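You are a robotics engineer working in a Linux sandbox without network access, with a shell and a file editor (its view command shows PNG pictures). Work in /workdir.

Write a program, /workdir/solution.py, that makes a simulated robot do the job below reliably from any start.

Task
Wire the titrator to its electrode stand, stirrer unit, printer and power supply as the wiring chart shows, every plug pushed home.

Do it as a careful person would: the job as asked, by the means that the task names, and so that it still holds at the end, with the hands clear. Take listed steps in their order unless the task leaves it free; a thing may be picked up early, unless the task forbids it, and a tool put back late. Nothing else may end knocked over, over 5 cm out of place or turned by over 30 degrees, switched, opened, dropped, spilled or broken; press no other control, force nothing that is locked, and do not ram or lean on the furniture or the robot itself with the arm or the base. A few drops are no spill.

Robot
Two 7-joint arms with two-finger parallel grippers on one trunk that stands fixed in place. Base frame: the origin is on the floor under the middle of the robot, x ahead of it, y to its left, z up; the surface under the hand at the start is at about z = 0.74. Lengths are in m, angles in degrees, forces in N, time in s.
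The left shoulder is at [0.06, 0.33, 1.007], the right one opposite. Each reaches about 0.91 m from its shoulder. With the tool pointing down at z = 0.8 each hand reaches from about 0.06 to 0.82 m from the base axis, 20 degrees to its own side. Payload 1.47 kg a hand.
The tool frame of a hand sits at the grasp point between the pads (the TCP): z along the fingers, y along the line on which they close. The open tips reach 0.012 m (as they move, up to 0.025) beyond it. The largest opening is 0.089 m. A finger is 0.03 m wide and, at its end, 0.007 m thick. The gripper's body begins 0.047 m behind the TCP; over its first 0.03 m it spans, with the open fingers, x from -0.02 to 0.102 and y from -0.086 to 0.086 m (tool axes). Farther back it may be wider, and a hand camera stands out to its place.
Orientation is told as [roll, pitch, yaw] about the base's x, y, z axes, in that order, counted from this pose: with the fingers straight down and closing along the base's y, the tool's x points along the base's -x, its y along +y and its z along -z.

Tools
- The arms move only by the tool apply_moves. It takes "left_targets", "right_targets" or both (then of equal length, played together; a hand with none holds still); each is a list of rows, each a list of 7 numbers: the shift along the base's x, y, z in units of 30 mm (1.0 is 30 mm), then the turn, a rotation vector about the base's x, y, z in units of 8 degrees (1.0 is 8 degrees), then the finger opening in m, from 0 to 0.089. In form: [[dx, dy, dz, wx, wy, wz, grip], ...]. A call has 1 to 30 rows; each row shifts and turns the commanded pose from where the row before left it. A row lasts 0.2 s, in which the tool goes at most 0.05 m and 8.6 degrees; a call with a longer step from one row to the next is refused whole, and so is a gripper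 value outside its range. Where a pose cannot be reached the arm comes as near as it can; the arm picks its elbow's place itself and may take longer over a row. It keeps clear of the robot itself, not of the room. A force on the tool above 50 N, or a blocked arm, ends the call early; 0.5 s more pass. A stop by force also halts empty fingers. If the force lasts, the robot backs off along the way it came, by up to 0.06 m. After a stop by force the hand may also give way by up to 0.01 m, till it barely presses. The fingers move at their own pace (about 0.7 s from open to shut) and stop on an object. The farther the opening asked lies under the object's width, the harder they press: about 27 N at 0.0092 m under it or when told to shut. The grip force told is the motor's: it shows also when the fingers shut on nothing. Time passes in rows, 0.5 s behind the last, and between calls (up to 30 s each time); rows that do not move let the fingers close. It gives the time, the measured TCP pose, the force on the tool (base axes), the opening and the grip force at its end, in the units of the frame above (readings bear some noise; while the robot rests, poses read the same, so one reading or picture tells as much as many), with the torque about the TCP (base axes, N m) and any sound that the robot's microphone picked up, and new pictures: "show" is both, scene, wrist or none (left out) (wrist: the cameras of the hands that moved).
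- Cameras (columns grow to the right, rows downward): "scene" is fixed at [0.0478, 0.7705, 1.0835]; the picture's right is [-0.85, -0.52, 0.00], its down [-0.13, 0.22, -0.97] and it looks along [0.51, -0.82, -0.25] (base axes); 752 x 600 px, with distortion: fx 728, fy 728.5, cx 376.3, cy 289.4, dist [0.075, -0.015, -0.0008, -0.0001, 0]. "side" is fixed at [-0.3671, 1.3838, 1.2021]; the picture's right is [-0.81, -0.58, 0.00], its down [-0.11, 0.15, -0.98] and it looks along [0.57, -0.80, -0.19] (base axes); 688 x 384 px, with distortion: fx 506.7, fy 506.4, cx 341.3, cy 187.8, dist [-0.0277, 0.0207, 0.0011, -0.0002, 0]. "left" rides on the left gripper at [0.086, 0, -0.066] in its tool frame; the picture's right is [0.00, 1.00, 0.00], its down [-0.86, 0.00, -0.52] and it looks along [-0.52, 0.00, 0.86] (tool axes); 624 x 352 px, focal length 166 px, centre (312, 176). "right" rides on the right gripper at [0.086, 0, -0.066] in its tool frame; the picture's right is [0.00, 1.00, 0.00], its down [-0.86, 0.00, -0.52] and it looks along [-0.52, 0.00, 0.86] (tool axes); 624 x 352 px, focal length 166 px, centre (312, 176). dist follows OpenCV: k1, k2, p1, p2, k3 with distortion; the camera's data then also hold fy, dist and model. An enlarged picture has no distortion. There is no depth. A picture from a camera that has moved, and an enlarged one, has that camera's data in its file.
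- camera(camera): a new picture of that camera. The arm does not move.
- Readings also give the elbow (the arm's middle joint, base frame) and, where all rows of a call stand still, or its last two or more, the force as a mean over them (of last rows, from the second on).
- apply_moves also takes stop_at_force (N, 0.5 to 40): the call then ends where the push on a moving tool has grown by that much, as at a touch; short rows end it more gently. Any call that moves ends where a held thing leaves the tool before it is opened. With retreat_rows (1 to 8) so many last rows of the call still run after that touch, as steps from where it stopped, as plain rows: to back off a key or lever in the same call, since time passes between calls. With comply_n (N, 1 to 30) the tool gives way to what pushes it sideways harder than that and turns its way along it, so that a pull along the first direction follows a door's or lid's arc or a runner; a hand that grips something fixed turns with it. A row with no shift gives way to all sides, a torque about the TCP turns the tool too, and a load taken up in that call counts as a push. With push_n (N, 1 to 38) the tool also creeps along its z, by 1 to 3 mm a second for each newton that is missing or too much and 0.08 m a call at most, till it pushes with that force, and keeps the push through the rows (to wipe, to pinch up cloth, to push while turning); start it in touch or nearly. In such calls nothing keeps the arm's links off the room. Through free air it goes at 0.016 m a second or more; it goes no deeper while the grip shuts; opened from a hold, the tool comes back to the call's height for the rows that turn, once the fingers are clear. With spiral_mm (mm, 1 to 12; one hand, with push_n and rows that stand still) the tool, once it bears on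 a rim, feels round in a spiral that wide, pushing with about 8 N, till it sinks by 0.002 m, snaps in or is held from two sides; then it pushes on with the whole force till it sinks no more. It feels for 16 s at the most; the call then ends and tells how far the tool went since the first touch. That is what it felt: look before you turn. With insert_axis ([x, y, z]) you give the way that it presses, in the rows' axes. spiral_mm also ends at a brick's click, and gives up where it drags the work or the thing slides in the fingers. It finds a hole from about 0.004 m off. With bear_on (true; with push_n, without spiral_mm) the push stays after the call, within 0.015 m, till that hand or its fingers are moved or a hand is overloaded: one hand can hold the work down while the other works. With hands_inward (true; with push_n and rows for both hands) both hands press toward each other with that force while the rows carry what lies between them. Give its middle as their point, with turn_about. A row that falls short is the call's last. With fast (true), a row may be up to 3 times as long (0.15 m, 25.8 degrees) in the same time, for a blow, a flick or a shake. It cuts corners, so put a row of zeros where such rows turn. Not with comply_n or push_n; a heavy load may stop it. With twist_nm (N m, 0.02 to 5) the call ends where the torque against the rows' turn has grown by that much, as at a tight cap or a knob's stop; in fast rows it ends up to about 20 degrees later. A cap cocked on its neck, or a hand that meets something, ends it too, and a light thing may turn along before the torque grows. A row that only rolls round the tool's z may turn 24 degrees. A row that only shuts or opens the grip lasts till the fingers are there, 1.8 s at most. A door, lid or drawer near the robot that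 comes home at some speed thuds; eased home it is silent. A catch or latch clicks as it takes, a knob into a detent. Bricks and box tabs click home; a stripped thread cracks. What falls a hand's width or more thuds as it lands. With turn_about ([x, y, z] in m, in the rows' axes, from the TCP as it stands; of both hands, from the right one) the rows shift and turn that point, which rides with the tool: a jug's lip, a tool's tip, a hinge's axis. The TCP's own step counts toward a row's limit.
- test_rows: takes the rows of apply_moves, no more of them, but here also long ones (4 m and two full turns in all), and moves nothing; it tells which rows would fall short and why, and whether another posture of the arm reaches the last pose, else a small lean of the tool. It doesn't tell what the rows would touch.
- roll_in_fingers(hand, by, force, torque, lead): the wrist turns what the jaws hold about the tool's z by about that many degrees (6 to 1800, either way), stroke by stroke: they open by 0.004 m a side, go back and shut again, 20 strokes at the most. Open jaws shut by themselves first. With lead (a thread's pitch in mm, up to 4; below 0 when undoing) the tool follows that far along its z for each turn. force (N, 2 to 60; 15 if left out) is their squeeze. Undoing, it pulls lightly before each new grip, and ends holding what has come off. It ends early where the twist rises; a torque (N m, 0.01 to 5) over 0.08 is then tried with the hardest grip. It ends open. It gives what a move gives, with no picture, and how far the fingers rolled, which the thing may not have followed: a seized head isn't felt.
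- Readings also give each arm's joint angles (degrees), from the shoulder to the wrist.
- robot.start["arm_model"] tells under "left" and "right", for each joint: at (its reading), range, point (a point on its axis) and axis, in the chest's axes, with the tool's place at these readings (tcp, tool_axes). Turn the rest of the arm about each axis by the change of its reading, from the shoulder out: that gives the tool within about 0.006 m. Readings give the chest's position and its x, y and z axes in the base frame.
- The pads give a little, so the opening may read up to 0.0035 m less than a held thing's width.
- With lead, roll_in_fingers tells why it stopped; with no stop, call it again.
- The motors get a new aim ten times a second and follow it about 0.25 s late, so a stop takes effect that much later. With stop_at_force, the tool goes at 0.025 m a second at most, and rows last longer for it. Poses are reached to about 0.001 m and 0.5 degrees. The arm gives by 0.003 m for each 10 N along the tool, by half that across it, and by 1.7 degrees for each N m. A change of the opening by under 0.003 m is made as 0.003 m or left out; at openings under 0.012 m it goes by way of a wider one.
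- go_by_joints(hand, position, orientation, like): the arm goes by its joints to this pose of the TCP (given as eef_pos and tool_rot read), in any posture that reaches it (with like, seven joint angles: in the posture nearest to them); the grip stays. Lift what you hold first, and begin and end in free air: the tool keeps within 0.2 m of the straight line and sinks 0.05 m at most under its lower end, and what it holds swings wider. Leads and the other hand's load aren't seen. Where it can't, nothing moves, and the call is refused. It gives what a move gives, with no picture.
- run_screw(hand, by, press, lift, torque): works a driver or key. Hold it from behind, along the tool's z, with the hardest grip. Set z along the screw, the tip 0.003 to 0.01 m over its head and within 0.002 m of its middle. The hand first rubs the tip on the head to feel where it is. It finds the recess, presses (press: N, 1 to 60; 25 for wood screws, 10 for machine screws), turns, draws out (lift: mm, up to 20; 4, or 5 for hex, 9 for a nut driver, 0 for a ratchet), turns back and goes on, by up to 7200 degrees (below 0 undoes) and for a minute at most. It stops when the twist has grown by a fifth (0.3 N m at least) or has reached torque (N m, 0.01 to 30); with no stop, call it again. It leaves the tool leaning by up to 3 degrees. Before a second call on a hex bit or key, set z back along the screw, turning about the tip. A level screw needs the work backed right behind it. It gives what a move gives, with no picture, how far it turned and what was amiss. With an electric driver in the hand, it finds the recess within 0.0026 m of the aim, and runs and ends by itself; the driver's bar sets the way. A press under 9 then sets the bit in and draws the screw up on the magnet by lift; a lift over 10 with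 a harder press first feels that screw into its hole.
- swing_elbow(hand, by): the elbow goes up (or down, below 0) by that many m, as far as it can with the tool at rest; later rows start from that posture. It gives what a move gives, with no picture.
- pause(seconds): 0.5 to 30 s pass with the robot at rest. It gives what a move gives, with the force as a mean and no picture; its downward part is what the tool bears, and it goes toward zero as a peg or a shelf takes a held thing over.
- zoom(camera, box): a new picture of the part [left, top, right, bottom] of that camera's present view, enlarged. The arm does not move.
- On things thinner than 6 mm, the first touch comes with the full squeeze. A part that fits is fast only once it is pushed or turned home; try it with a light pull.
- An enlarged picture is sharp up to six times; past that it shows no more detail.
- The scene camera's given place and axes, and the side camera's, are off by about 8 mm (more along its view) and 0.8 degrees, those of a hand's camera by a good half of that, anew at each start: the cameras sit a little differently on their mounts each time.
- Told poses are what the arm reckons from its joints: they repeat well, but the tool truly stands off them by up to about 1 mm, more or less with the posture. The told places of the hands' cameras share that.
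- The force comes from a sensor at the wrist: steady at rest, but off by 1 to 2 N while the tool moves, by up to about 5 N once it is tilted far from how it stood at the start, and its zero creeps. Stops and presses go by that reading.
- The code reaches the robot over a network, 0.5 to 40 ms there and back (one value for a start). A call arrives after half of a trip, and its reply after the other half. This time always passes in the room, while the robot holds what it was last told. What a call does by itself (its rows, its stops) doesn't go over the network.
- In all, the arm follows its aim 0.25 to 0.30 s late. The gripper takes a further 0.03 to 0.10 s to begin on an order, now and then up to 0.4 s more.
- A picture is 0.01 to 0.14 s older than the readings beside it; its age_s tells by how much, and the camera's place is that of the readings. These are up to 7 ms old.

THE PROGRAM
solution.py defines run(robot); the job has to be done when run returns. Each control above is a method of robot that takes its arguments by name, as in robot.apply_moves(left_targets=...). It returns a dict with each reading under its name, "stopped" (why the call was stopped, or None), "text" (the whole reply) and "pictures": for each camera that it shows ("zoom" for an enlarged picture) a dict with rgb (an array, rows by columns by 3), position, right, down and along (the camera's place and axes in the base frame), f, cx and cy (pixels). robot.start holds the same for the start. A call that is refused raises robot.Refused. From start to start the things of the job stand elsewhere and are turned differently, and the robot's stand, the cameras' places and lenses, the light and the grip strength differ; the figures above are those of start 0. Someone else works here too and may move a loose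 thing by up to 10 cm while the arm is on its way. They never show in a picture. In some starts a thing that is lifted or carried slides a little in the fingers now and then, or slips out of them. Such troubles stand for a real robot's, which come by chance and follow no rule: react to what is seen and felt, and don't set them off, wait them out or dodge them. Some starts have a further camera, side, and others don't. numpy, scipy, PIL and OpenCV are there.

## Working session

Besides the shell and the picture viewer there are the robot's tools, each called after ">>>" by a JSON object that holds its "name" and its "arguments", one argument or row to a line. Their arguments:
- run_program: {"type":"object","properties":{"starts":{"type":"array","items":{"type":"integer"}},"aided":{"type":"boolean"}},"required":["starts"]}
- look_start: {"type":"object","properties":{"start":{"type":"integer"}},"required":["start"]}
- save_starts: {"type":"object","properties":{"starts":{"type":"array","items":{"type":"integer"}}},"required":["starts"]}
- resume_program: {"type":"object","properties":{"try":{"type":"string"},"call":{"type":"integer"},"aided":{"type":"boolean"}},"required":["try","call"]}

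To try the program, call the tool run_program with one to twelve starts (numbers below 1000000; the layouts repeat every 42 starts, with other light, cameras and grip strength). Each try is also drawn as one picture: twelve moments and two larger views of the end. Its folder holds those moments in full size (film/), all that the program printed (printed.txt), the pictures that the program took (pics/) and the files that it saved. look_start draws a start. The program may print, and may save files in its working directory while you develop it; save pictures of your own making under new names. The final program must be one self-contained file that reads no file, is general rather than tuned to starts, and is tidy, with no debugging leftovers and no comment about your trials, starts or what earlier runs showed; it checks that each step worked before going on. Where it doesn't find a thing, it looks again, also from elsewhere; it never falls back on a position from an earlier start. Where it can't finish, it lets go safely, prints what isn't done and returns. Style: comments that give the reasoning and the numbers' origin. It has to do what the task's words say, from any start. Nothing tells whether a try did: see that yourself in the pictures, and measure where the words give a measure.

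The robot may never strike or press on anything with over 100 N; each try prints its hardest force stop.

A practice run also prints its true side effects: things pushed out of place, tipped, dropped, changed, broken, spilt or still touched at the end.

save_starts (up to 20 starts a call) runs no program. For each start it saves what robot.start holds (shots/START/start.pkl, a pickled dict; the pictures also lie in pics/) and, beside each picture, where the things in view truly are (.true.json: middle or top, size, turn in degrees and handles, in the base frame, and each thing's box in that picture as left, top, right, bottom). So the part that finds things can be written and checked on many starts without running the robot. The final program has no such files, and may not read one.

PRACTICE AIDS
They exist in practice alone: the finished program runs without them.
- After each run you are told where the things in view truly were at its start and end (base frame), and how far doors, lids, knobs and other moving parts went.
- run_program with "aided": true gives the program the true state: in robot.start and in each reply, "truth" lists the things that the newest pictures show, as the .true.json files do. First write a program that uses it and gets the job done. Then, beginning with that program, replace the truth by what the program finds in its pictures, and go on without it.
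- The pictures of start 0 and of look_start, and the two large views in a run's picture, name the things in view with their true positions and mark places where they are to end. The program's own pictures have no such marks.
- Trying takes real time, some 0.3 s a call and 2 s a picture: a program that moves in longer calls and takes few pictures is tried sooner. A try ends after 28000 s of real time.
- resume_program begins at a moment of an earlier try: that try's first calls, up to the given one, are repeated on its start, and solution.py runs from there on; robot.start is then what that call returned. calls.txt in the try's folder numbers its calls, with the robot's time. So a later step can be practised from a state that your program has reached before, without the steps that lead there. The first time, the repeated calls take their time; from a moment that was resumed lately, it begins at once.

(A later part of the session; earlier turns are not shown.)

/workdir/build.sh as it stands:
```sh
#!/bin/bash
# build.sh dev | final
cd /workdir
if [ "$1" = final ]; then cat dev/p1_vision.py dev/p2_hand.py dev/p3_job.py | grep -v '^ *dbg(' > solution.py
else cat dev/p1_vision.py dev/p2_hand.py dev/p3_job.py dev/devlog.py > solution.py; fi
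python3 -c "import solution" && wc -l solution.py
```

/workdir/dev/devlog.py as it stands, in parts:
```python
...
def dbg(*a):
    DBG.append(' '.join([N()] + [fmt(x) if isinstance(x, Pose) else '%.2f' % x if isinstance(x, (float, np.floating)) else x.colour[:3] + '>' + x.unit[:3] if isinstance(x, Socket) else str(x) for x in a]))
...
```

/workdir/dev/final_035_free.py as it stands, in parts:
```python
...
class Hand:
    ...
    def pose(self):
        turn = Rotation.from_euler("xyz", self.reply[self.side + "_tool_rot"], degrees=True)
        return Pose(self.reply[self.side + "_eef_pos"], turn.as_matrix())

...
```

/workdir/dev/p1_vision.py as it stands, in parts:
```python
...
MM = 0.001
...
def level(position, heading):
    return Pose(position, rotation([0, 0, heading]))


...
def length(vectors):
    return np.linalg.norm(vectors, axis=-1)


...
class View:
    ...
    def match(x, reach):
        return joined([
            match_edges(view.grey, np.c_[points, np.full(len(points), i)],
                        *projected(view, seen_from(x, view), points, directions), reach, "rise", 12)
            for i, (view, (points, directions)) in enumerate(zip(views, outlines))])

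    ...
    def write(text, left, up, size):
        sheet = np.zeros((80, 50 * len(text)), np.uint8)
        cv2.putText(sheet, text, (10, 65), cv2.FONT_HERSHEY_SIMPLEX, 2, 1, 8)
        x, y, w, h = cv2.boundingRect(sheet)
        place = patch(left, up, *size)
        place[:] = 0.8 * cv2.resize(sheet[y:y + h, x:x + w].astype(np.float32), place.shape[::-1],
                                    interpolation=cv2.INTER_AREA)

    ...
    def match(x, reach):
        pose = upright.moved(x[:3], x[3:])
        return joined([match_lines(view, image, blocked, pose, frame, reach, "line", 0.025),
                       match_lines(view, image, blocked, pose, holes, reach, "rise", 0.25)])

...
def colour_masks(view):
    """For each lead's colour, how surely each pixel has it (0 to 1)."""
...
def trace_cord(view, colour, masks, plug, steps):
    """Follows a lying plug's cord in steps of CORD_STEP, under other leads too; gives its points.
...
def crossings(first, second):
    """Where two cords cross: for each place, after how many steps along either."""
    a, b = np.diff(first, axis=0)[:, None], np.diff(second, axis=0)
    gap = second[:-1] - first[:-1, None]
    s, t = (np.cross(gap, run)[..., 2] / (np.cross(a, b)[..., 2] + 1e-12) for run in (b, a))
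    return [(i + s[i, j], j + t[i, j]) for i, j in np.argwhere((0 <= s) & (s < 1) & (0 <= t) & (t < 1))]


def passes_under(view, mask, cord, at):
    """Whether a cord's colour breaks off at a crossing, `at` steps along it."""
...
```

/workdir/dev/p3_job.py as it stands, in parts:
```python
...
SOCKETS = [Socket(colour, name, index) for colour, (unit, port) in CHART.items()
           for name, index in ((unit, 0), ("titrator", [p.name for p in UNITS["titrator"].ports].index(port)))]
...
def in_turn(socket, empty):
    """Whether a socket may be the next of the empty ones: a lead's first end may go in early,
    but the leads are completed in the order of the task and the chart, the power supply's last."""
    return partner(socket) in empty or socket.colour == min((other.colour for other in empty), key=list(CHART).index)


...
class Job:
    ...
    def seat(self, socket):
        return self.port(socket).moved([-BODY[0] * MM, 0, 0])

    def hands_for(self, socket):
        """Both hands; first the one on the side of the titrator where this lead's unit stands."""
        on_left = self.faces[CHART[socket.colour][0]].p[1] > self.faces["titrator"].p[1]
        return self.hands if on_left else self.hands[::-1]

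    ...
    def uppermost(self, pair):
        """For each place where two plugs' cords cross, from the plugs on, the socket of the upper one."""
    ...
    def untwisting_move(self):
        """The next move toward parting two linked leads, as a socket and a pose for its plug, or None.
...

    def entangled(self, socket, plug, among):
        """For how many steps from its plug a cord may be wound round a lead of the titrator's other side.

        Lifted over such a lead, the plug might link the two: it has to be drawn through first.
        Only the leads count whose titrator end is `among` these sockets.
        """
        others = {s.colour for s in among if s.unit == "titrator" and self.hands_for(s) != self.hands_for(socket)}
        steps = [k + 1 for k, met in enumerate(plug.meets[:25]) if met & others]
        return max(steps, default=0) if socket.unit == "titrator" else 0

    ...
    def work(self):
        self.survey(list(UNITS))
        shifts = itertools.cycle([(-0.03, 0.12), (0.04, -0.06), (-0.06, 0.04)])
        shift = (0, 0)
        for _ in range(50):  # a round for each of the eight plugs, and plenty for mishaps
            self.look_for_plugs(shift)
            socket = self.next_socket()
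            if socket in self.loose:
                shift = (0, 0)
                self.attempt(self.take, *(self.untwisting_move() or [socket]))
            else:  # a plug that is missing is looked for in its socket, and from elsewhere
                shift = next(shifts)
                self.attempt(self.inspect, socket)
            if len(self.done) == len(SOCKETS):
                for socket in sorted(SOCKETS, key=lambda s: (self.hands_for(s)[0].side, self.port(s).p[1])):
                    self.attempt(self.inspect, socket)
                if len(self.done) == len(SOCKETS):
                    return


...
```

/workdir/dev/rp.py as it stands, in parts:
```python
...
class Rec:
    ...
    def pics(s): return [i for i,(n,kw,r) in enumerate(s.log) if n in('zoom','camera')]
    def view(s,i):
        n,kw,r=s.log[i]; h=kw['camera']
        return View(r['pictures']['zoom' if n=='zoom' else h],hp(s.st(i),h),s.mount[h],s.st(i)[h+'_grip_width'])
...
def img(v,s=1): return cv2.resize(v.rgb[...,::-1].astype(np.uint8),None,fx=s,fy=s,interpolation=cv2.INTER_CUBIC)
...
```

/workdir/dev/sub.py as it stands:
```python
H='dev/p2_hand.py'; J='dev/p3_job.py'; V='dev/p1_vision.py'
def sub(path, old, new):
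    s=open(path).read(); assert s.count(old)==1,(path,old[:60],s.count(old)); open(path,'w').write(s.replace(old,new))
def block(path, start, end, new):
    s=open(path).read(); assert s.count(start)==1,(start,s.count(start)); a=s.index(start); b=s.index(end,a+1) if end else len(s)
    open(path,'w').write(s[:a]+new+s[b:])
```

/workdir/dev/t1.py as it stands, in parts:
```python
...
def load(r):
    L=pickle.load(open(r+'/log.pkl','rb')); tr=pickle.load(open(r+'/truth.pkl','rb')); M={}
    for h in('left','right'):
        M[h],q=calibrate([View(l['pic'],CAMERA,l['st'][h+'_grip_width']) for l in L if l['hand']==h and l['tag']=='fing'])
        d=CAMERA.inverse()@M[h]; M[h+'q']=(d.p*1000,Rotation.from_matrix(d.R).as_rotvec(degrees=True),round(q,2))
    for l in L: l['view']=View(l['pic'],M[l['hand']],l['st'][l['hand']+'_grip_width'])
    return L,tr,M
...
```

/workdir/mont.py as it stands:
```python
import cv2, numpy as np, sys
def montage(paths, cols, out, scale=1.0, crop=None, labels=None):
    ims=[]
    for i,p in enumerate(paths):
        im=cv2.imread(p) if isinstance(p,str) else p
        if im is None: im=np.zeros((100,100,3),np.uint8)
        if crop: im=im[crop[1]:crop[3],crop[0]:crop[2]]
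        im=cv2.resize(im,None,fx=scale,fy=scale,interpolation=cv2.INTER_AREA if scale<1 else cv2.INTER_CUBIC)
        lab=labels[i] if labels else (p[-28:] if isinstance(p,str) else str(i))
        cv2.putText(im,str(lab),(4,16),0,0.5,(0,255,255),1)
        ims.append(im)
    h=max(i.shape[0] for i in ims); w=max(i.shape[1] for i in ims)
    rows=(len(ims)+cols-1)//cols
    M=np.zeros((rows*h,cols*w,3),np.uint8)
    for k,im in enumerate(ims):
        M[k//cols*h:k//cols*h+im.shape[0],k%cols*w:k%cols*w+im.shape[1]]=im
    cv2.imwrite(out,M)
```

>>> {"name": "run_program", "arguments": {
  "starts": [1012,1013,1014,1015,1016,1017,1018,1019,1020,1021,1022,1023],
  "aided": false
}}

```text
start 1012: the program ran to its end; ended at 853 s after 451 calls; force stops 0; side effects: none; picture: runs/041_start1012/film.png
truly, at the start (base frame, m): red lead middle [0.385, 0.182, 0.742]; red plug middle [0.479, 0.244, 0.746], turned -71.0 degrees; red plug middle [0.497, 0.191, 0.746], turned -71.0 degrees; yellow lead middle [0.293, 0.411, 0.74]; yellow plug middle [0.403, 0.433, 0.746], turned -93.0 degrees; yellow plug middle [0.4, 0.377, 0.746], turned -93.0 degrees; blue lead middle [0.387, -0.238, 0.742]; blue plug middle [0.496, -0.222, 0.746], turned -97.0 degrees; blue plug middle [0.489, -0.278, 0.746], turned -97.0 degrees; black lead middle [0.358, 0.003, 0.742]; black plug middle [0.442, 0.074, 0.746], turned -65.0 degrees; black plug middle [0.466, 0.023, 0.746], turned -65.0 degrees; printer middle [0.598, -0.103, 0.787], turned -88.0 degrees; electrode stand middle [0.605, 0.439, 0.85], turned -89.0 degrees; stirrer unit middle [0.609, 0.306, 0.779], turned -86.0 degrees; power supply middle [0.61, -0.226, 0.779], turned -94.0 degrees
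truly, at the end (base frame, m): red lead middle [0.432, 0.31, 0.759]; red plug middle [0.522, 0.437, 0.785], turned -88.0 degrees; red plug middle [0.555, 0.195, 0.785], turned -90.0 degrees; yellow lead middle [0.432, 0.199, 0.756]; yellow plug middle [0.526, 0.3, 0.785], turned -86.0 degrees; yellow plug middle [0.555, 0.119, 0.785], turned -90.0 degrees; blue lead middle [0.424, -0.022, 0.757]; blue plug middle [0.553, 0.043, 0.785], turned -89.0 degrees; blue plug middle [0.513, -0.106, 0.785], turned -88.0 degrees; black lead middle [0.433, -0.09, 0.758]; black plug middle [0.553, 0.005, 0.785], turned -90.0 degrees; black plug middle [0.524, -0.219, 0.785], turned -97.0 degrees; electrode stand middle [0.605, 0.439, 0.85], turned -89.0 degrees

start 1013: the program ran to its end; ended at 639 s after 342 calls; force stops 0; side effects: none; picture: runs/041_start1013/film.png
truly, at the start (base frame, m): red lead middle [0.391, -0.013, 0.742]; red plug middle [0.494, 0.032, 0.746], turned -81.0 degrees; red plug middle [0.503, -0.023, 0.746], turned -81.0 degrees; yellow lead middle [0.3, 0.222, 0.729]; yellow plug middle [0.406, 0.251, 0.746], turned -90.0 degrees; yellow plug middle [0.406, 0.195, 0.746], turned -90.0 degrees; blue lead middle [0.333, -0.326, 0.737]; blue plug middle [0.441, -0.257, 0.747], turned -63.0 degrees; blue plug middle [0.434, -0.333, 0.747], turned -80.0 degrees; black lead middle [0.43, -0.278, 0.742]; black plug middle [0.505, -0.194, 0.746], turned -54.0 degrees; black plug middle [0.533, -0.241, 0.746], turned -56.0 degrees; printer middle [0.688, -0.255, 0.787], turned -90.0 degrees; titrator middle [0.664, -0.054, 0.821], turned -88.0 degrees; stirrer unit middle [0.682, 0.153, 0.779], turned -89.0 degrees; power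 supply middle [0.687, -0.374, 0.779], turned -92.0 degrees
truly, at the end (base frame, m): red lead middle [0.484, 0.159, 0.757]; red plug middle [0.601, 0.272, 0.785], turned -89.0 degrees; red plug middle [0.577, 0.038, 0.785], turned -88.0 degrees; yellow lead middle [0.479, 0.053, 0.758]; yellow plug middle [0.599, 0.151, 0.785], turned -89.0 degrees; yellow plug middle [0.58, -0.039, 0.785], turned -88.0 degrees; blue lead middle [0.484, -0.188, 0.758]; blue plug middle [0.581, -0.116, 0.785], turned -85.0 degrees; blue plug middle [0.603, -0.254, 0.785], turned -90.0 degrees; black lead middle [0.486, -0.271, 0.757]; black plug middle [0.583, -0.153, 0.785], turned -88.0 degrees; black plug middle [0.601, -0.37, 0.785], turned -92.0 degrees

start 1014: the program ran to its end; ended at 639 s after 347 calls; force stops 0; side effects: none; picture: runs/041_start1014/film.png
truly, at the start (base frame, m): red lead middle [0.313, -0.125, 0.744]; red plug middle [0.405, -0.067, 0.746], turned -64.0 degrees; red plug middle [0.429, -0.118, 0.746], turned -64.0 degrees; yellow lead middle [0.253, 0.222, 0.741]; yellow plug middle [0.363, 0.203, 0.746], turned -115.0 degrees; yellow plug middle [0.339, 0.152, 0.746], turned -115.0 degrees; blue lead middle [0.282, -0.335, 0.744]; blue plug middle [0.387, -0.354, 0.747], turned -117.0 degrees; blue plug middle [0.368, -0.408, 0.746], turned -111.0 degrees; black lead middle [0.289, -0.255, 0.742]; black plug middle [0.383, -0.197, 0.746], turned -73.0 degrees; black plug middle [0.399, -0.251, 0.746], turned -73.0 degrees; printer middle [0.588, -0.305, 0.787], turned -90.0 degrees; power supply middle [0.552, -0.44, 0.779], turned -92.0 degrees; stirrer unit middle [0.564, 0.1, 0.779], turned -87.0 degrees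; titrator middle [0.586, -0.102, 0.821], turned -89.0 degrees
truly, at the end (base frame, m): red lead middle [0.379, 0.109, 0.758]; red plug middle [0.474, 0.229, 0.785], turned -83.0 degrees; red plug middle [0.502, -0.008, 0.785], turned -89.0 degrees; yellow lead middle [0.382, 0.0, 0.757]; yellow plug middle [0.481, 0.095, 0.785], turned -87.0 degrees; yellow plug middle [0.502, -0.084, 0.785], turned -90.0 degrees; blue lead middle [0.394, -0.24, 0.757]; blue plug middle [0.501, -0.161, 0.785], turned -89.0 degrees; blue plug middle [0.504, -0.305, 0.785], turned -90.0 degrees; black lead middle [0.384, -0.294, 0.756]; black plug middle [0.502, -0.198, 0.785], turned -89.0 degrees; black plug middle [0.467, -0.437, 0.785], turned -92.0 degrees; power supply middle [0.552, -0.44, 0.779], turned -92.0 degrees; printer middle [0.589, -0.305, 0.787], turned -90.0 degrees

start 1015: the program ran to its end; ended at 713 s after 393 calls; force stops 0; side effects: none; picture: runs/041_start1015/film.png
truly, at the start (base frame, m): red lead middle [0.334, -0.03, 0.742]; red plug middle [0.441, 0.001, 0.746], turned -88.0 degrees; red plug middle [0.443, -0.055, 0.746], turned -88.0 degrees; yellow lead middle [0.36, 0.198, 0.742]; yellow plug middle [0.446, 0.27, 0.746], turned -65.0 degrees; yellow plug middle [0.47, 0.22, 0.746], turned -65.0 degrees; blue lead middle [0.278, -0.349, 0.738]; blue plug middle [0.373, -0.294, 0.746], turned -75.0 degrees; blue plug middle [0.388, -0.348, 0.746], turned -75.0 degrees; black lead middle [0.388, -0.199, 0.742]; black plug middle [0.515, -0.214, 0.746], turned -108.0 degrees; black plug middle [0.498, -0.267, 0.746], turned -108.0 degrees; printer middle [0.638, -0.255, 0.787], turned -90.0 degrees; titrator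 middle [0.614, -0.051, 0.821], turned -95.0 degrees; power supply middle [0.608, -0.384, 0.779], turned -99.0 degrees; stirrer unit middle [0.625, 0.151, 0.779], turned -91.0 degrees
truly, at the end (base frame, m): red lead middle [0.423, 0.176, 0.756]; red plug middle [0.519, 0.285, 0.785], turned -94.0 degrees; red plug middle [0.54, 0.051, 0.785], turned -95.0 degrees; yellow lead middle [0.427, 0.069, 0.758]; yellow plug middle [0.541, 0.152, 0.785], turned -91.0 degrees; yellow plug middle [0.533, -0.025, 0.785], turned -95.0 degrees; blue lead middle [0.43, -0.166, 0.759]; blue plug middle [0.524, -0.101, 0.785], turned -95.0 degrees; blue plug middle [0.553, -0.255, 0.785], turned -91.0 degrees; black lead middle [0.407, -0.237, 0.759]; black plug middle [0.521, -0.139, 0.785], turned -95.0 degrees; black plug middle [0.523, -0.37, 0.785], turned -99.0 degrees; power supply middle [0.608, -0.384, 0.779], turned -99.0 degrees

start 1016: the program ran to its end; ended at 726 s after 390 calls; force stops 0; side effects: none; picture: runs/041_start1016/film.png
truly, at the start (base frame, m): red lead middle [0.342, -0.033, 0.742]; red plug middle [0.448, 0.01, 0.746], turned -84.0 degrees; red plug middle [0.454, -0.046, 0.746], turned -84.0 degrees; yellow lead middle [0.341, 0.217, 0.742]; yellow plug middle [0.448, 0.25, 0.746], turned -87.0 degrees; yellow plug middle [0.451, 0.194, 0.746], turned -87.0 degrees; blue lead middle [0.268, -0.275, 0.742]; blue plug middle [0.377, -0.288, 0.746], turned -111.0 degrees; blue plug middle [0.356, -0.34, 0.746], turned -111.0 degrees; black lead middle [0.317, -0.108, 0.744]; black plug middle [0.429, -0.117, 0.747], turned -106.0 degrees; black plug middle [0.409, -0.168, 0.746], turned -111.0 degrees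; stirrer unit middle [0.588, 0.155, 0.779], turned -90.0 degrees; titrator middle [0.576, -0.048, 0.821], turned -92.0 degrees; printer middle [0.588, -0.255, 0.787], turned -90.0 degrees; electrode stand middle [0.583, 0.279, 0.85], turned -94.0 degrees
truly, at the end (base frame, m): red lead middle [0.392, 0.179, 0.756]; red plug middle [0.5, 0.285, 0.785], turned -94.0 degrees; red plug middle [0.497, 0.05, 0.785], turned -93.0 degrees; yellow lead middle [0.388, 0.069, 0.758]; yellow plug middle [0.505, 0.155, 0.785], turned -90.0 degrees; yellow plug middle [0.493, -0.026, 0.785], turned -93.0 degrees; blue lead middle [0.389, -0.184, 0.757]; blue plug middle [0.488, -0.102, 0.785], turned -92.0 degrees; blue plug middle [0.503, -0.255, 0.785], turned -90.0 degrees; black lead middle [0.391, -0.257, 0.757]; black plug middle [0.487, -0.14, 0.785], turned -92.0 degrees; black plug middle [0.503, -0.38, 0.785], turned -89.0 degrees; power supply middle [0.588, -0.38, 0.779], turned -90.0 degrees; electrode stand middle [0.583, 0.279, 0.85], turned -94.0 degrees

start 1017: the program ran to its end; ended at 654 s after 343 calls; force stops 0; side effects: none; picture: runs/041_start1017/film.png
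truly, at the start (base frame, m): red lead middle [0.34, 0.138, 0.743]; red plug middle [0.436, 0.194, 0.747], turned -76.0 degrees; red plug middle [0.454, 0.141, 0.746], turned -75.0 degrees; yellow lead middle [0.366, 0.276, 0.742]; yellow plug middle [0.444, 0.355, 0.746], turned -59.0 degrees; yellow plug middle [0.474, 0.308, 0.746], turned -62.0 degrees; blue lead middle [0.373, -0.127, 0.742]; blue plug middle [0.476, -0.163, 0.746], turned -123.0 degrees; blue plug middle [0.446, -0.209, 0.746], turned -123.0 degrees; black lead middle [0.368, -0.082, 0.744]; black plug middle [0.471, -0.032, 0.746], turned -81.0 degrees; black plug middle [0.474, -0.087, 0.747], turned -84.0 degrees; titrator middle [0.613, 0.099, 0.821], turned -95.0 degrees; printer middle [0.638, -0.105, 0.787], turned -90.0 degrees; power supply middle [0.638, -0.23, 0.779], turned -90.0 degrees; stirrer unit middle [0.638, 0.305, 0.779], turned -90.0 degrees
truly, at the end (base frame, m): red lead middle [0.436, 0.318, 0.757]; red plug middle [0.547, 0.431, 0.785], turned -91.0 degrees; red plug middle [0.538, 0.201, 0.785], turned -95.0 degrees; yellow lead middle [0.433, 0.223, 0.758]; yellow plug middle [0.554, 0.305, 0.785], turned -90.0 degrees; yellow plug middle [0.531, 0.126, 0.785], turned -95.0 degrees; blue lead middle [0.431, -0.031, 0.758]; blue plug middle [0.523, 0.05, 0.785], turned -95.0 degrees; blue plug middle [0.553, -0.105, 0.785], turned -90.0 degrees; black lead middle [0.433, -0.119, 0.756]; black plug middle [0.52, 0.012, 0.785], turned -95.0 degrees; black plug middle [0.553, -0.23, 0.785], turned -90.0 degrees; electrode stand middle [0.63, 0.429, 0.85], turned -91.0 degrees

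start 1018: the program ran to its end; ended at 681 s after 366 calls; force stops 0; side effects: none; picture: runs/041_start1018/film.png
truly, at the start (base frame, m): red lead middle [0.341, 0.195, 0.743]; red plug middle [0.454, 0.208, 0.746], turned -96.0 degrees; red plug middle [0.445, 0.154, 0.746], turned -98.0 degrees; yellow lead middle [0.283, 0.324, 0.743]; yellow plug middle [0.398, 0.359, 0.746], turned -88.0 degrees; yellow plug middle [0.382, 0.297, 0.747], turned -85.0 degrees; blue lead middle [0.276, -0.174, 0.742]; blue plug middle [0.38, -0.141, 0.746], turned -88.0 degrees; blue plug middle [0.383, -0.197, 0.746], turned -88.0 degrees; black lead middle [0.324, -0.007, 0.742]; black plug middle [0.433, 0.007, 0.746], turned -98.0 degrees; black plug middle [0.426, -0.049, 0.746], turned -98.0 degrees; stirrer unit middle [0.578, 0.257, 0.779], turned -88.0 degrees; printer middle [0.539, -0.154, 0.787], turned -89.0 degrees; titrator middle [0.57, 0.055, 0.821], turned -87.0 degrees; electrode stand middle [0.568, 0.394, 0.85], turned -77.0 degrees
truly, at the end (base frame, m): red lead middle [0.378, 0.254, 0.757]; red plug middle [0.487, 0.376, 0.785], turned -77.0 degrees; red plug middle [0.483, 0.146, 0.785], turned -88.0 degrees; yellow lead middle [0.379, 0.156, 0.757]; yellow plug middle [0.495, 0.254, 0.785], turned -88.0 degrees; yellow plug middle [0.486, 0.07, 0.785], turned -88.0 degrees; blue lead middle [0.362, -0.08, 0.757]; blue plug middle [0.487, -0.006, 0.785], turned -87.0 degrees; blue plug middle [0.453, -0.155, 0.785], turned -90.0 degrees; black lead middle [0.387, -0.155, 0.758]; black plug middle [0.489, -0.044, 0.785], turned -87.0 degrees; black plug middle [0.497, -0.269, 0.785], turned -100.0 degrees;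 electrode stand middle [0.568, 0.394, 0.85], turned -77.0 degrees; power supply middle [0.581, -0.283, 0.779], turned -99.0 degrees

start 1019: the program ran to its end; ended at 790 s after 420 calls; force stops 0; side effects: none; picture: runs/041_start1019/film.png
truly, at the start (base frame, m): red lead middle [0.395, -0.05, 0.743]; red plug middle [0.484, 0.017, 0.746], turned -67.0 degrees; red plug middle [0.506, -0.034, 0.746], turned -67.0 degrees; yellow lead middle [0.434, 0.163, 0.742]; yellow plug middle [0.526, 0.226, 0.746], turned -70.0 degrees; yellow plug middle [0.545, 0.173, 0.746], turned -70.0 degrees; blue lead middle [0.386, -0.362, 0.742]; blue plug middle [0.453, -0.274, 0.746], turned -52.0 degrees; blue plug middle [0.487, -0.319, 0.746], turned -52.0 degrees; black lead middle [0.361, -0.114, 0.742]; black plug middle [0.468, -0.09, 0.747], turned -94.0 degrees; black plug middle [0.468, -0.143, 0.746], turned -90.0 degrees; stirrer unit middle [0.674, 0.16, 0.779], turned -90.0 degrees; electrode stand middle [0.661, 0.294, 0.85], turned -80.0 degrees; titrator middle [0.67, -0.055, 0.821], turned -92.0 degrees; printer middle [0.669, -0.251, 0.787], turned -88.0 degrees
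truly, at the end (base frame, m): red lead middle [0.476, 0.153, 0.757]; red plug middle [0.579, 0.279, 0.785], turned -79.0 degrees; red plug middle [0.59, 0.043, 0.785], turned -92.0 degrees; yellow lead middle [0.479, 0.063, 0.758]; yellow plug middle [0.59, 0.159, 0.785], turned -90.0 degrees; yellow plug middle [0.587, -0.034, 0.785], turned -92.0 degrees; blue lead middle [0.482, -0.205, 0.757]; blue plug middle [0.583, -0.11, 0.785], turned -91.0 degrees; blue plug middle [0.586, -0.254, 0.785], turned -88.0 degrees; black lead middle [0.481, -0.236, 0.759]; black plug middle [0.583, -0.147, 0.785], turned -92.0 degrees; black plug middle [0.589, -0.372, 0.785], turned -96.0 degrees

start 1020: the program ran to its end; ended at 798 s after 418 calls; force stops 0; side effects: none; picture: runs/041_start1020/film.png
truly, at the start (base frame, m): red lead middle [0.453, 0.07, 0.743]; red plug middle [0.554, 0.119, 0.746], turned -80.0 degrees; red plug middle [0.564, 0.065, 0.746], turned -81.0 degrees; yellow lead middle [0.462, 0.357, 0.742]; yellow plug middle [0.571, 0.335, 0.746], turned -116.0 degrees; yellow plug middle [0.547, 0.285, 0.746], turned -116.0 degrees; blue lead middle [0.444, -0.374, 0.742]; blue plug middle [0.54, -0.32, 0.746], turned -75.0 degrees; blue plug middle [0.554, -0.374, 0.746], turned -75.0 degrees; black lead middle [0.444, -0.008, 0.743]; black plug middle [0.558, -0.001, 0.747], turned -100.0 degrees; black plug middle [0.54, -0.056, 0.746], turned -101.0 degrees; stirrer unit middle [0.728, 0.194, 0.779], turned -87.0 degrees; electrode stand middle [0.707, 0.324, 0.85], turned -89.0 degrees; titrator middle [0.726, -0.01, 0.821], turned -94.0 degrees; printer middle [0.737, -0.215, 0.787], turned -92.0 degrees
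truly, at the end (base frame, m): red lead middle [0.529, 0.203, 0.757]; red plug middle [0.624, 0.323, 0.785], turned -89.0 degrees; red plug middle [0.649, 0.091, 0.785], turned -94.0 degrees; yellow lead middle [0.535, 0.102, 0.757]; yellow plug middle [0.644, 0.19, 0.785], turned -87.0 degrees; yellow plug middle [0.644, 0.015, 0.785], turned -94.0 degrees; blue lead middle [0.536, -0.139, 0.757]; blue plug middle [0.637, -0.061, 0.785], turned -93.0 degrees; blue plug middle [0.651, -0.211, 0.785], turned -93.0 degrees; black lead middle [0.536, -0.186, 0.758]; black plug middle [0.634, -0.099, 0.785], turned -94.0 degrees; black plug middle [0.643, -0.322, 0.785], turned -115.0 degrees

start 1021: the program ran to its end; ended at 763 s after 400 calls; force stops 0; side effects: none; picture: runs/041_start1021/film.png
truly, at the start (base frame, m): red lead middle [0.419, -0.014, 0.742]; red plug middle [0.507, -0.034, 0.746], turned -77.0 degrees; red plug middle [0.519, -0.088, 0.746], turned -77.0 degrees; yellow lead middle [0.384, 0.248, 0.742]; yellow plug middle [0.48, 0.305, 0.746], turned -74.0 degrees; yellow plug middle [0.495, 0.251, 0.746], turned -74.0 degrees; blue lead middle [0.251, -0.282, 0.73]; blue plug middle [0.359, -0.277, 0.746], turned -102.0 degrees; blue plug middle [0.347, -0.332, 0.747], turned -102.0 degrees; black lead middle [0.334, -0.178, 0.742]; black plug middle [0.406, -0.095, 0.746], turned -56.0 degrees; black plug middle [0.437, -0.141, 0.746], turned -56.0 degrees; printer middle [0.619, -0.244, 0.787], turned -88.0 degrees; power supply middle [0.591, -0.375, 0.779], turned -88.0 degrees; titrator middle [0.638, -0.05, 0.821], turned -90.0 degrees; stirrer unit middle [0.635, 0.154, 0.779], turned -93.0 degrees
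truly, at the end (base frame, m): red lead middle [0.443, 0.194, 0.757]; red plug middle [0.544, 0.278, 0.785], turned -91.0 degrees; red plug middle [0.555, 0.045, 0.785], turned -90.0 degrees; yellow lead middle [0.443, 0.067, 0.757]; yellow plug middle [0.551, 0.159, 0.785], turned -93.0 degrees; yellow plug middle [0.555, -0.031, 0.785], turned -90.0 degrees; blue lead middle [0.433, -0.183, 0.758]; blue plug middle [0.553, -0.107, 0.785], turned -90.0 degrees; blue plug middle [0.533, -0.247, 0.785], turned -89.0 degrees; black lead middle [0.423, -0.255, 0.757]; black plug middle [0.552, -0.145, 0.785], turned -90.0 degrees; black plug middle [0.506, -0.378, 0.785], turned -88.0 degrees; power supply middle [0.592, -0.375, 0.779], turned -88.0 degrees

start 1022: the program ran to its end; ended at 759 s after 412 calls; force stops 0; side effects: none; picture: runs/041_start1022/film.png
truly, at the start (base frame, m): red lead middle [0.475, 0.037, 0.742]; red plug middle [0.587, 0.032, 0.746], turned -107.0 degrees; red plug middle [0.571, -0.021, 0.746], turned -107.0 degrees; yellow lead middle [0.473, 0.298, 0.742]; yellow plug middle [0.582, 0.273, 0.746], turned -117.0 degrees; yellow plug middle [0.556, 0.224, 0.746], turned -118.0 degrees; blue lead middle [0.44, -0.204, 0.742]; blue plug middle [0.55, -0.202, 0.746], turned -103.0 degrees; blue plug middle [0.537, -0.256, 0.746], turned -103.0 degrees; black lead middle [0.483, -0.154, 0.744]; black plug middle [0.588, -0.084, 0.746], turned -66.0 degrees; black plug middle [0.611, -0.135, 0.746], turned -66.0 degrees; stirrer unit middle [0.715, 0.199, 0.779], turned -92.0 degrees; titrator middle [0.738, 0.0, 0.821], turned -90.0 degrees; electrode stand middle [0.738, 0.33, 0.85], turned -90.0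 degrees; printer middle [0.738, -0.205, 0.787], turned -90.0 degrees
truly, at the end (base frame, m): red lead middle [0.547, 0.219, 0.757]; red plug middle [0.655, 0.33, 0.785], turned -90.0 degrees; red plug middle [0.655, 0.095, 0.785], turned -90.0 degrees; yellow lead middle [0.534, 0.108, 0.756]; yellow plug middle [0.631, 0.202, 0.785], turned -92.0 degrees; yellow plug middle [0.655, 0.019, 0.785], turned -90.0 degrees; blue lead middle [0.546, -0.129, 0.757]; blue plug middle [0.652, -0.057, 0.785], turned -88.0 degrees; blue plug middle [0.653, -0.205, 0.785], turned -90.0 degrees; black lead middle [0.527, -0.194, 0.769]; black plug middle [0.653, -0.095, 0.785], turned -90.0 degrees; black plug middle [0.628, -0.33, 0.785], turned 93.0 degrees

start 1023: the program ran to its end; ended at 656 s after 354 calls; force stops 0; side effects: none; picture: runs/041_start1023/film.png
truly, at the start (base frame, m): red lead middle [0.319, 0.077, 0.742]; red plug middle [0.431, 0.09, 0.746], turned -98.0 degrees; red plug middle [0.423, 0.035, 0.746], turned -98.0 degrees; yellow lead middle [0.339, 0.337, 0.742]; yellow plug middle [0.441, 0.291, 0.746], turned -129.0 degrees; yellow plug middle [0.406, 0.247, 0.746], turned -129.0 degrees; blue lead middle [0.256, -0.361, 0.731]; blue plug middle [0.337, -0.287, 0.747], turned -63.0 degrees; blue plug middle [0.362, -0.337, 0.746], turned -63.0 degrees; black lead middle [0.391, -0.112, 0.742]; black plug middle [0.498, -0.087, 0.746], turned -91.0 degrees; black plug middle [0.497, -0.143, 0.746], turned -91.0 degrees; printer middle [0.618, -0.25, 0.787], turned -89.0 degrees; power supply middle [0.596, -0.372, 0.779], turned -88.0 degrees; stirrer unit middle [0.638, 0.155, 0.779], turned -90.0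 degrees; titrator middle [0.624, -0.043, 0.821], turned -89.0 degrees
truly, at the end (base frame, m): red lead middle [0.438, 0.165, 0.758]; red plug middle [0.55, 0.271, 0.785], turned -89.0 degrees; red plug middle [0.54, 0.052, 0.785], turned -90.0 degrees; yellow lead middle [0.437, 0.06, 0.756]; yellow plug middle [0.554, 0.155, 0.785], turned -91.0 degrees; yellow plug middle [0.54, -0.025, 0.785], turned -89.0 degrees; blue lead middle [0.429, -0.173, 0.757]; blue plug middle [0.539, -0.101, 0.785], turned -89.0 degrees; blue plug middle [0.533, -0.251, 0.786], turned -89.0 degrees; black lead middle [0.42, -0.252, 0.758]; black plug middle [0.539, -0.139, 0.785], turned -89.0 degrees; black plug middle [0.511, -0.375, 0.785], turned -89.0 degrees; power supply middle [0.596, -0.372, 0.779], turned -88.0 degrees
```

```bash
cd /workdir; cat runs/041_start*/printed.txt | wc -c; rm -f v/m1.png && python3 - <<'EOF'
import glob,cv2,re,json,pickle
from mont import montage
ims=[];lab=[]
for s in (1020,1012,1013,1022):
    f=sorted(glob.glob(f'runs/041_start{s}/pics/*_zoom.png'),key=lambda p:int(re.findall(r'(\d+)_zoom',p)[0]))[-4:]
    ims+=[cv2.imread(p) for p in f]; lab+=[f'{s} {p[-12:-9]}' for p in f]
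montage(ims,4,'v/m1.png',0.75,labels=lab)
for run in glob.glob('runs/037_start264')+glob.glob('runs/037_start256'):
    log=pickle.load(open(run+'/calls.pkl','rb'))
    P=[t for e in log if isinstance(e[2],dict) for t in e[2].get('truth') or [] if t['name']=='power supply']
    print(run,'power supply first seen',P[0]['centre'],P[0]['yaw'])
EOF
```

```text
0
runs/037_start264 power supply first seen [0.72, -0.358, 0.779] -115.0
runs/037_start256 power supply first seen [0.61, -0.226, 0.779] -94.0
```

View /workdir/v/m1.png

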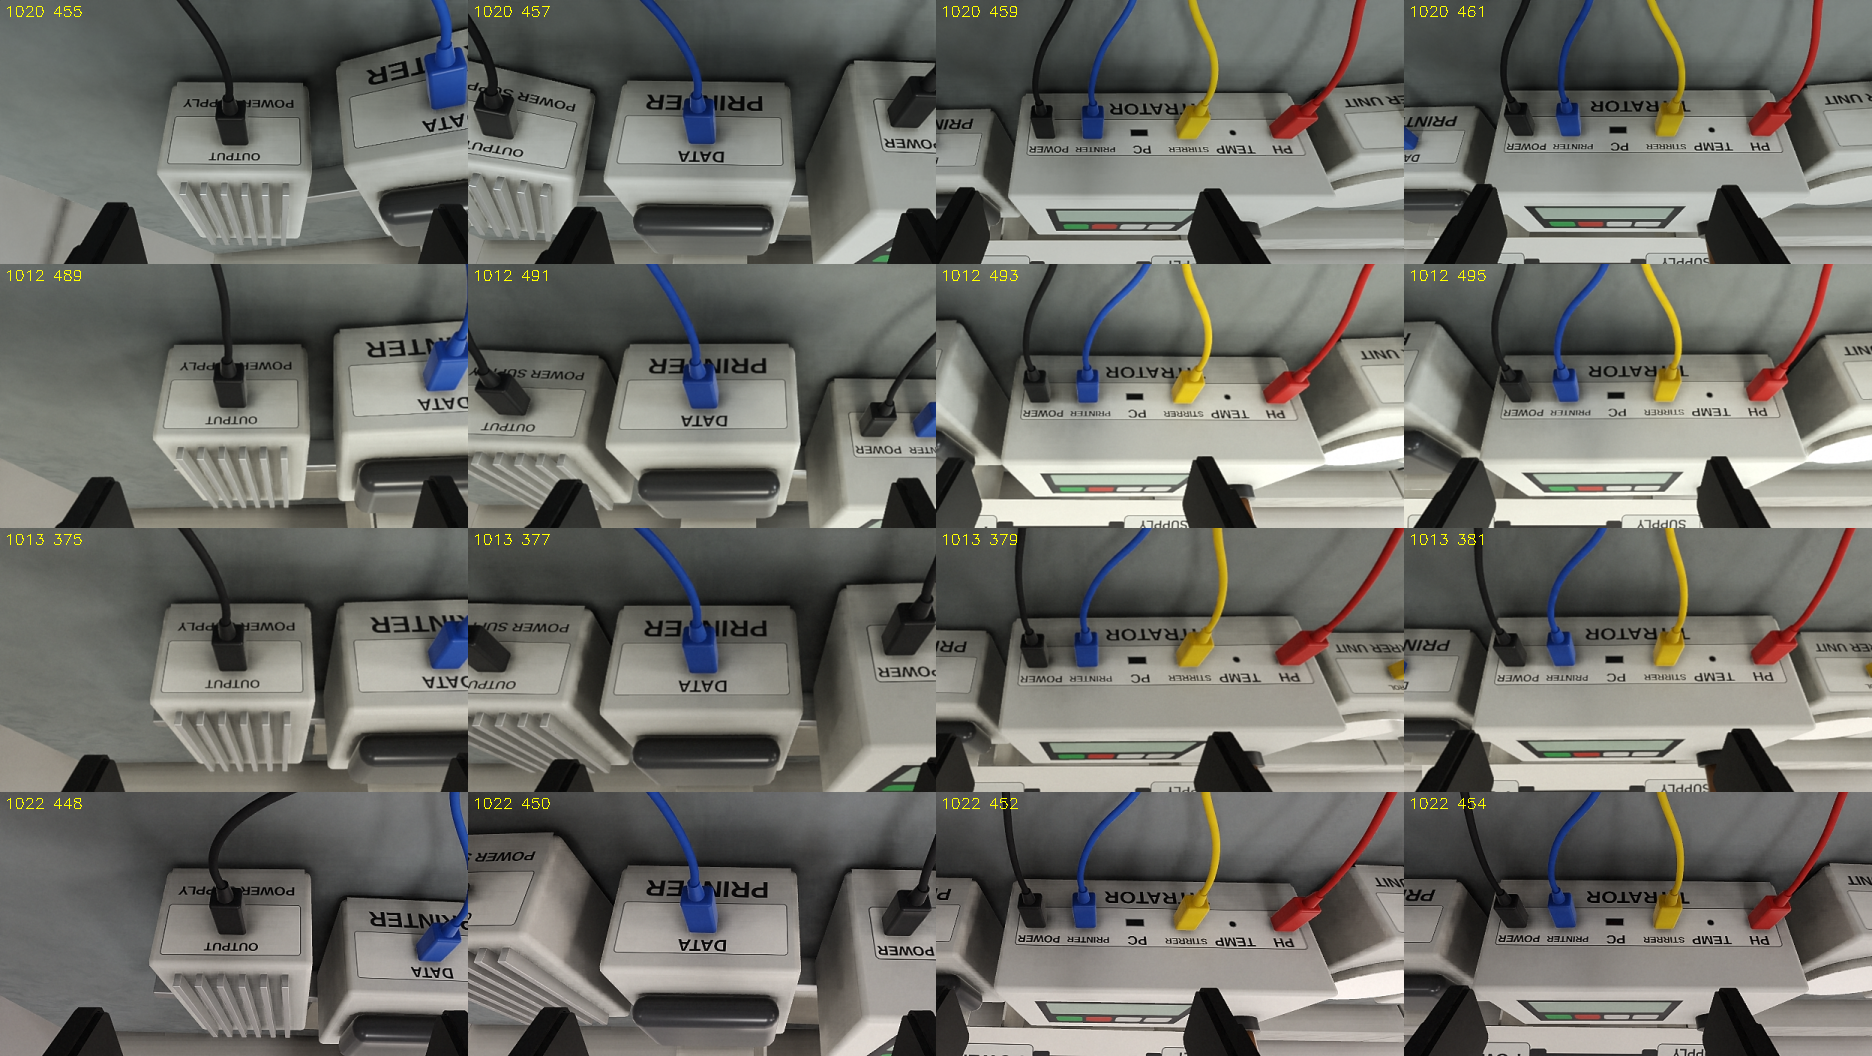

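```bash
cd /workdir && rm -f v/m1.png && python3 - <<'EOF'
import sys,re; sys.path.insert(0,'dev')
from rp import *
R=Rec('039_start314'); P=R.pics()
T=open('runs/039_start314/dbg.txt').read().split('\n')
pl=[int(re.match(r'\[(\d+)\]',l)[1]) for l in T if '] plan' in l][:7]
idx=[[i for i in P if i<=c and R.log[i][1]['camera']=='left'][-1] for c in pl[1:]]
print(idx)
montage([img(R.view(i))[100:,60:460] for i in idx],3,'v/m1.png',1.5,labels=idx)
EOF
grep -n "plugs red\|plugs yellow" runs/039_start314/dbg.txt | sed -n 1,14p | cut -c1-170; grep -h "CONNECT\|TROUBLE" runs/03[45]_start230/dbg.txt | cut -c1-90
```

```text
[50, 73, 113, 151, 186, 225]
6:[25] plugs red 0.90 [590.4 68.6 746.5|0.0 0.0 0.0] 46 0.89 [593.4 124.6 746.5|0.0 0.0 0.0] 46 0.74 [590.7 64.7 746.5|0.0 0.0 0.0] 17
7:[25] plugs yellow 0.86 [600.4 266.6 746.5|0.0 0.0 10.0] 46 0.84 [608.4 211.6 746.5|0.0 0.0 10.0] 46
24:[50] plugs red 0.90 [590.6 68.7 746.5|0.0 0.0 0.0] 46 0.90 [593.6 124.7 746.5|0.0 0.0 0.0] 46 0.74 [590.3 63.9 746.5|0.0 0.0 0.0] 17 0.48 [590.4 68.6 746.5|0.0 0.0 0.0
25:[50] plugs yellow 0.86 [599.6 266.7 746.5|0.0 0.0 10.0] 46 0.83 [608.6 211.7 746.5|0.0 0.0 10.0] 46 0.48 [608.4 211.6 746.5|0.0 0.0 10.0] 46 0.48 [600.4 266.6 746.5|0.
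42:[75] plugs red 0.91 [593.5 124.5 746.5|0.0 0.0 0.0] 46 0.85 [556.3 -82.2 746.5|0.0 0.0 -40.0] 39 0.80 [556.5 -79.5 746.5|0.0 0.0 -50.0] 46 0.48 [593.6 124.7 746.5|0.0 
43:[75] plugs yellow 0.88 [599.5 266.5 746.5|0.0 0.0 10.0] 46 0.85 [607.5 211.5 746.5|0.0 0.0 10.0] 46 0.48 [608.6 211.7 746.5|0.0 0.0 10.0] 46 0.48 [599.6 266.7 746.5|0.
72:[113] plugs red 0.89 [593.8 124.3 746.5|0.0 0.0 0.0] 46 0.48 [593.5 124.5 746.5|0.0 0.0 0.0] 46 0.42 [600.9 119.6 746.5|0.0 0.0 20.0] 41
73:[113] plugs yellow 0.89 [599.8 266.3 746.5|0.0 0.0 10.0] 46 0.85 [607.8 211.3 746.5|0.0 0.0 10.0] 46 0.48 [607.5 211.5 746.5|0.0 0.0 10.0] 46 0.48 [599.5 266.5 746.5|0
97:[151] plugs red 0.89 [594.2 124.3 746.5|0.0 0.0 0.0] 46 0.48 [593.8 124.3 746.5|0.0 0.0 0.0] 46
98:[151] plugs yellow 0.85 [600.2 266.3 746.5|0.0 0.0 10.0] 46 0.85 [608.2 211.3 746.5|0.0 0.0 10.0] 46 0.48 [607.8 211.3 746.5|0.0 0.0 10.0] 46 0.48 [599.8 266.3 746.5|0
123:[188] plugs red 0.62 [565.3 -8.3 746.5|0.0 0.0 -30.0] 46 0.58 [564.3 -12.7 746.5|0.0 0.0 -30.0] 11 0.48 [594.2 124.3 746.5|0.0 0.0 0.0] 33
124:[188] plugs yellow 0.84 [604.3 260.7 746.5|0.0 0.0 40.0] 46 0.48 [600.2 266.3 746.5|0.0 0.0 10.0] 46
147:[225] plugs red 0.61 [564.6 -9.3 746.5|0.0 0.0 -10.0] 46 0.48 [565.3 -8.3 746.5|0.0 0.0 -30.0] 46 0.44 [578.6 -17.3 746.5|0.0 0.0 -40.0] 46 0.43 [562.3 -14.6 746.5|0.
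148:[225] plugs yellow 0.83 [604.6 260.7 746.5|0.0 0.0 50.0] 46 0.48 [604.3 260.7 746.5|0.0 0.0 40.0] 46grep: runs/03[45]_start230/dbg.txt: No such file or directory
```

View /workdir/v/m1.png

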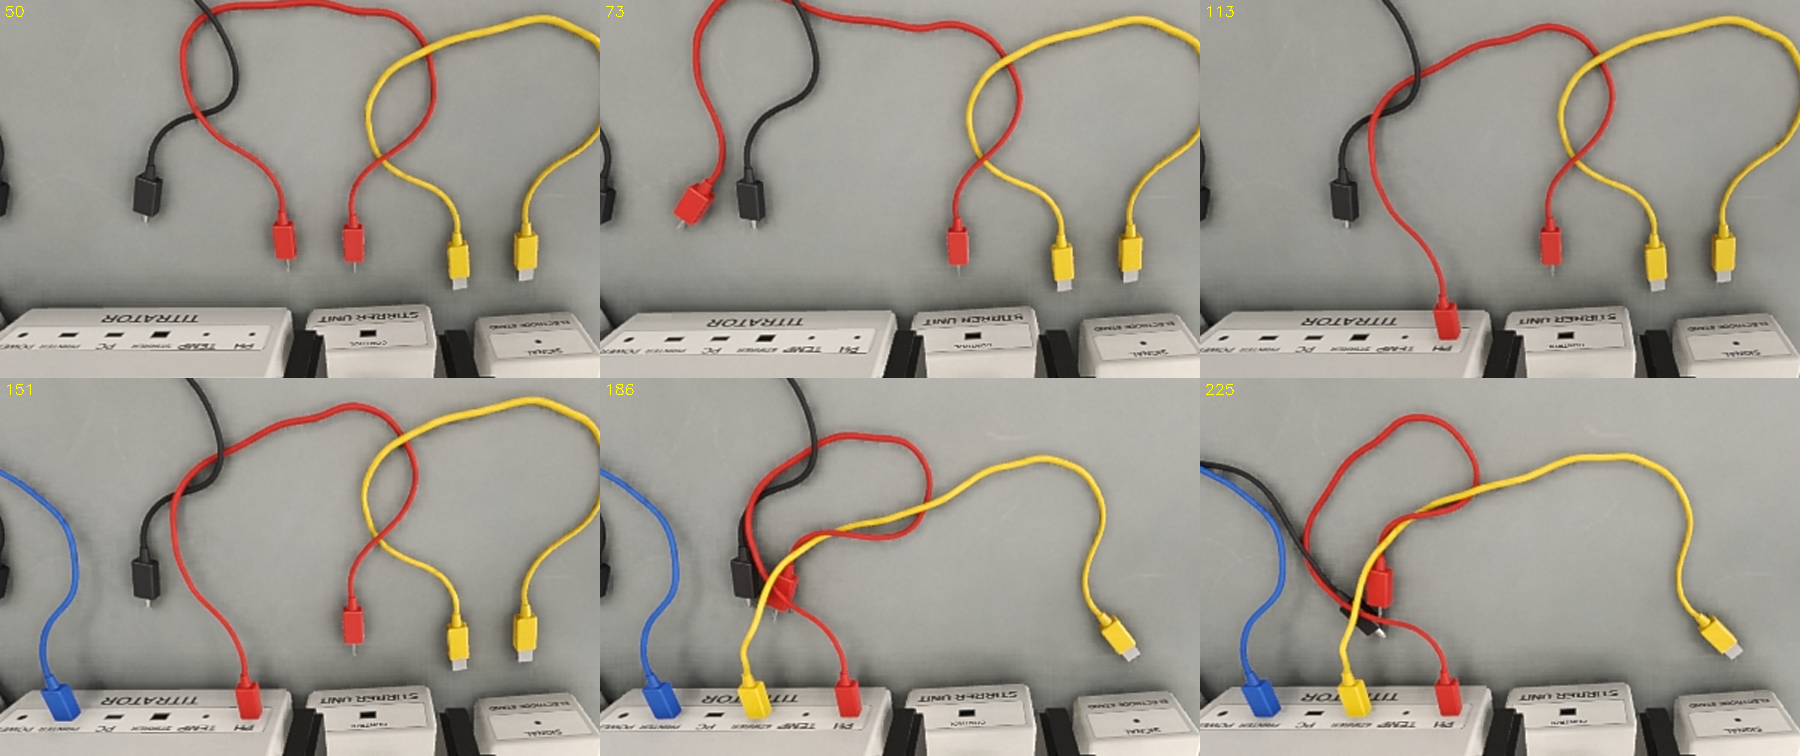

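```bash
cd /workdir && cp dev/p3_job.py dev/p3_job_040.py && PYTHONPATH=dev python3 - <<'EOF'
from sub import *
sub(J,'''    def entangled(self, socket, plug, among):
''','''    def upper_first(self, socket):
        """The socket, or else the one whose plug has to go before it.

        The inner plugs of one side's two leads have to change places. Where those leads lie linked, lifting
        the lower plug over the upper would wind them together; lifting the upper one undoes a crossing.
        """
        empty = [other for other in SOCKETS if other not in self.done]
        low, high = sorted((self.loose[socket].pose.p[1], self.seat(socket).p[1]))
        for other, plug in self.loose.items():
            neighbours = other.colour != socket.colour and self.hands_for(other) == self.hands_for(socket)
            passed = low < plug.pose.p[1] < high and (other.unit == "titrator") != (socket.unit == "titrator")
            if neighbours and passed and in_turn(other, empty) and self.failures[other] < 3:
                uppers = self.uppermost((socket, other))
                dbg("  same side", socket, other, "uppers", *uppers)
                if uppers[:2] == [other, socket]:
                    return other
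        return socket

    def entangled(self, socket, plug, among):
''')
sub(J,"*(self.untwisting_move() or [socket]))","*(self.untwisting_move() or [self.upper_first(socket)]))")
EOF
./build.sh dev
cat > dev/t78.py <<'EOF'
# which layouts have same-side leads linked, from the first overview
import sys,re; sys.path.insert(0,'dev')
from rp import *
from multiprocessing import Pool
def one(run):
    T=open(run+'/dbg.txt').read().split('\n'); R=Rec(run); P=R.pics()
    c=int(re.match(r'\[(\d+)\]',next(l for l in T if '] plan' in l))[1])
    order=[l.split()[2] for l in T if '] CONNECT' in l and l.endswith('None')]
    pl={}
    for l in T:
        m=re.match(r'\[%d\] plugs (\w+)'%c,l)
        if m:
            ps=[]
            for x,y,h in re.findall(r'\[(\S+) (\S+) 746.5\|\S+ \S+ (\S+)\]',l):
                p=level([float(x)*MM,float(y)*MM,.7465],float(h))
                if all(length(p.p-q.p)>.02 for q in ps): ps.append(p)
            pl[m[1]]=sorted(ps[:2],key=lambda p:p.p[1])
    out=''
    for h,(a,i,an),(b,j,bn) in (('left',('red',-1,'red>ele'),('yellow',0,'yel>tit')),('right',('blue',-1,'blu>tit'),('black',0,'bla>pow'))):
        if not pl.get(a) or not pl.get(b): continue
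        v=R.view([k for k in P if k<=c and R.log[k][1]['camera']==h][-1]); M=colour_masks(v)
        cords=[trace_cord(v,a,M,pl[a][i],28)[:28],trace_cord(v,b,M,pl[b][j],28)[:28]]
        up=[bn if passes_under(v,M[a],cords[0],p[0]) else an for p in crossings(*cords)]
        first=next((s for s in order if s in(an,bn)),None)
        if len(set(up[:2]))==2: out+=f' LINKED {up} went first {first}'+(' <-- wrong' if first!=up[0] else '')
    return int(run.split('start')[1])%42,run[5:],out
runs=sorted(glob.glob('runs/03[678]_start*'))+sorted(glob.glob('runs/039_start28*'))
with Pool(2) as p:
    for r in sorted(p.map(one,runs,1)):
        if r[2]: print(*r)
EOF
OMP_NUM_THREADS=1 timeout 400 python3 dev/t78.py
```

```text
1863 solution.py
Traceback (most recent call last):
  File "/workdir/dev/t78.py", line 29, in <module>
    for r in sorted(p.map(one,runs,1)):
             ~~~~~~^^^^^^^^^^^^^^^^^^^
TypeError: '<' not supported between instances of 'NoneType' and 'NoneType'
```

```bash
cd /workdir && tail -8 dev/t78.py | cut -c1-160; python3 - <<'EOF'
s=open('dev/t78.py').read()
s=s[:s.index('with Pool(2)')]+'''for run in runs[int(sys.argv[1])::2]:
    r=one(run)
    if r is None or r[2]: print(run, r, flush=True)
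'''
open('dev/t78.py','w').write(s)
EOF
(OMP_NUM_THREADS=1 timeout 300 python3 dev/t78.py 0 & OMP_NUM_THREADS=1 timeout 300 python3 dev/t78.py 1; wait)
```

```text
        up=[bn if passes_under(v,M[a],cords[0],p[0]) else an for p in crossings(*cords)]
        first=next((s for s in order if s in(an,bn)),None)
        if len(set(up[:2]))==2: out+=f' LINKED {up} went first {first}'+(' <-- wrong' if first!=up[0] else '')
    return int(run.split('start')[1])%42,run[5:],out
runs=sorted(glob.glob('runs/03[678]_start*'))+sorted(glob.glob('runs/039_start28*'))
with Pool(2) as p:
    for r in sorted(p.map(one,runs,1)):
        if r[2]: print(*r)
Traceback (most recent call last):
  File "/workdir/dev/t78.py", line 29, in <module>
    r=one(run)
  File "/workdir/dev/t78.py", line 7, in one
    c=int(re.match(r'\[(\d+)\]',next(l for l in T if '] plan' in l))[1])
                                ~~~~^^^^^^^^^^^^^^^^^^^^^^^^^^^^^^^
StopIteration
Traceback (most recent call last):
  File "/workdir/dev/t78.py", line 29, in <module>
    r=one(run)
  File "/workdir/dev/t78.py", line 7, in one
    c=int(re.match(r'\[(\d+)\]',next(l for l in T if '] plan' in l))[1])
                                ~~~~^^^^^^^^^^^^^^^^^^^^^^^^^^^^^^^
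StopIteration
```

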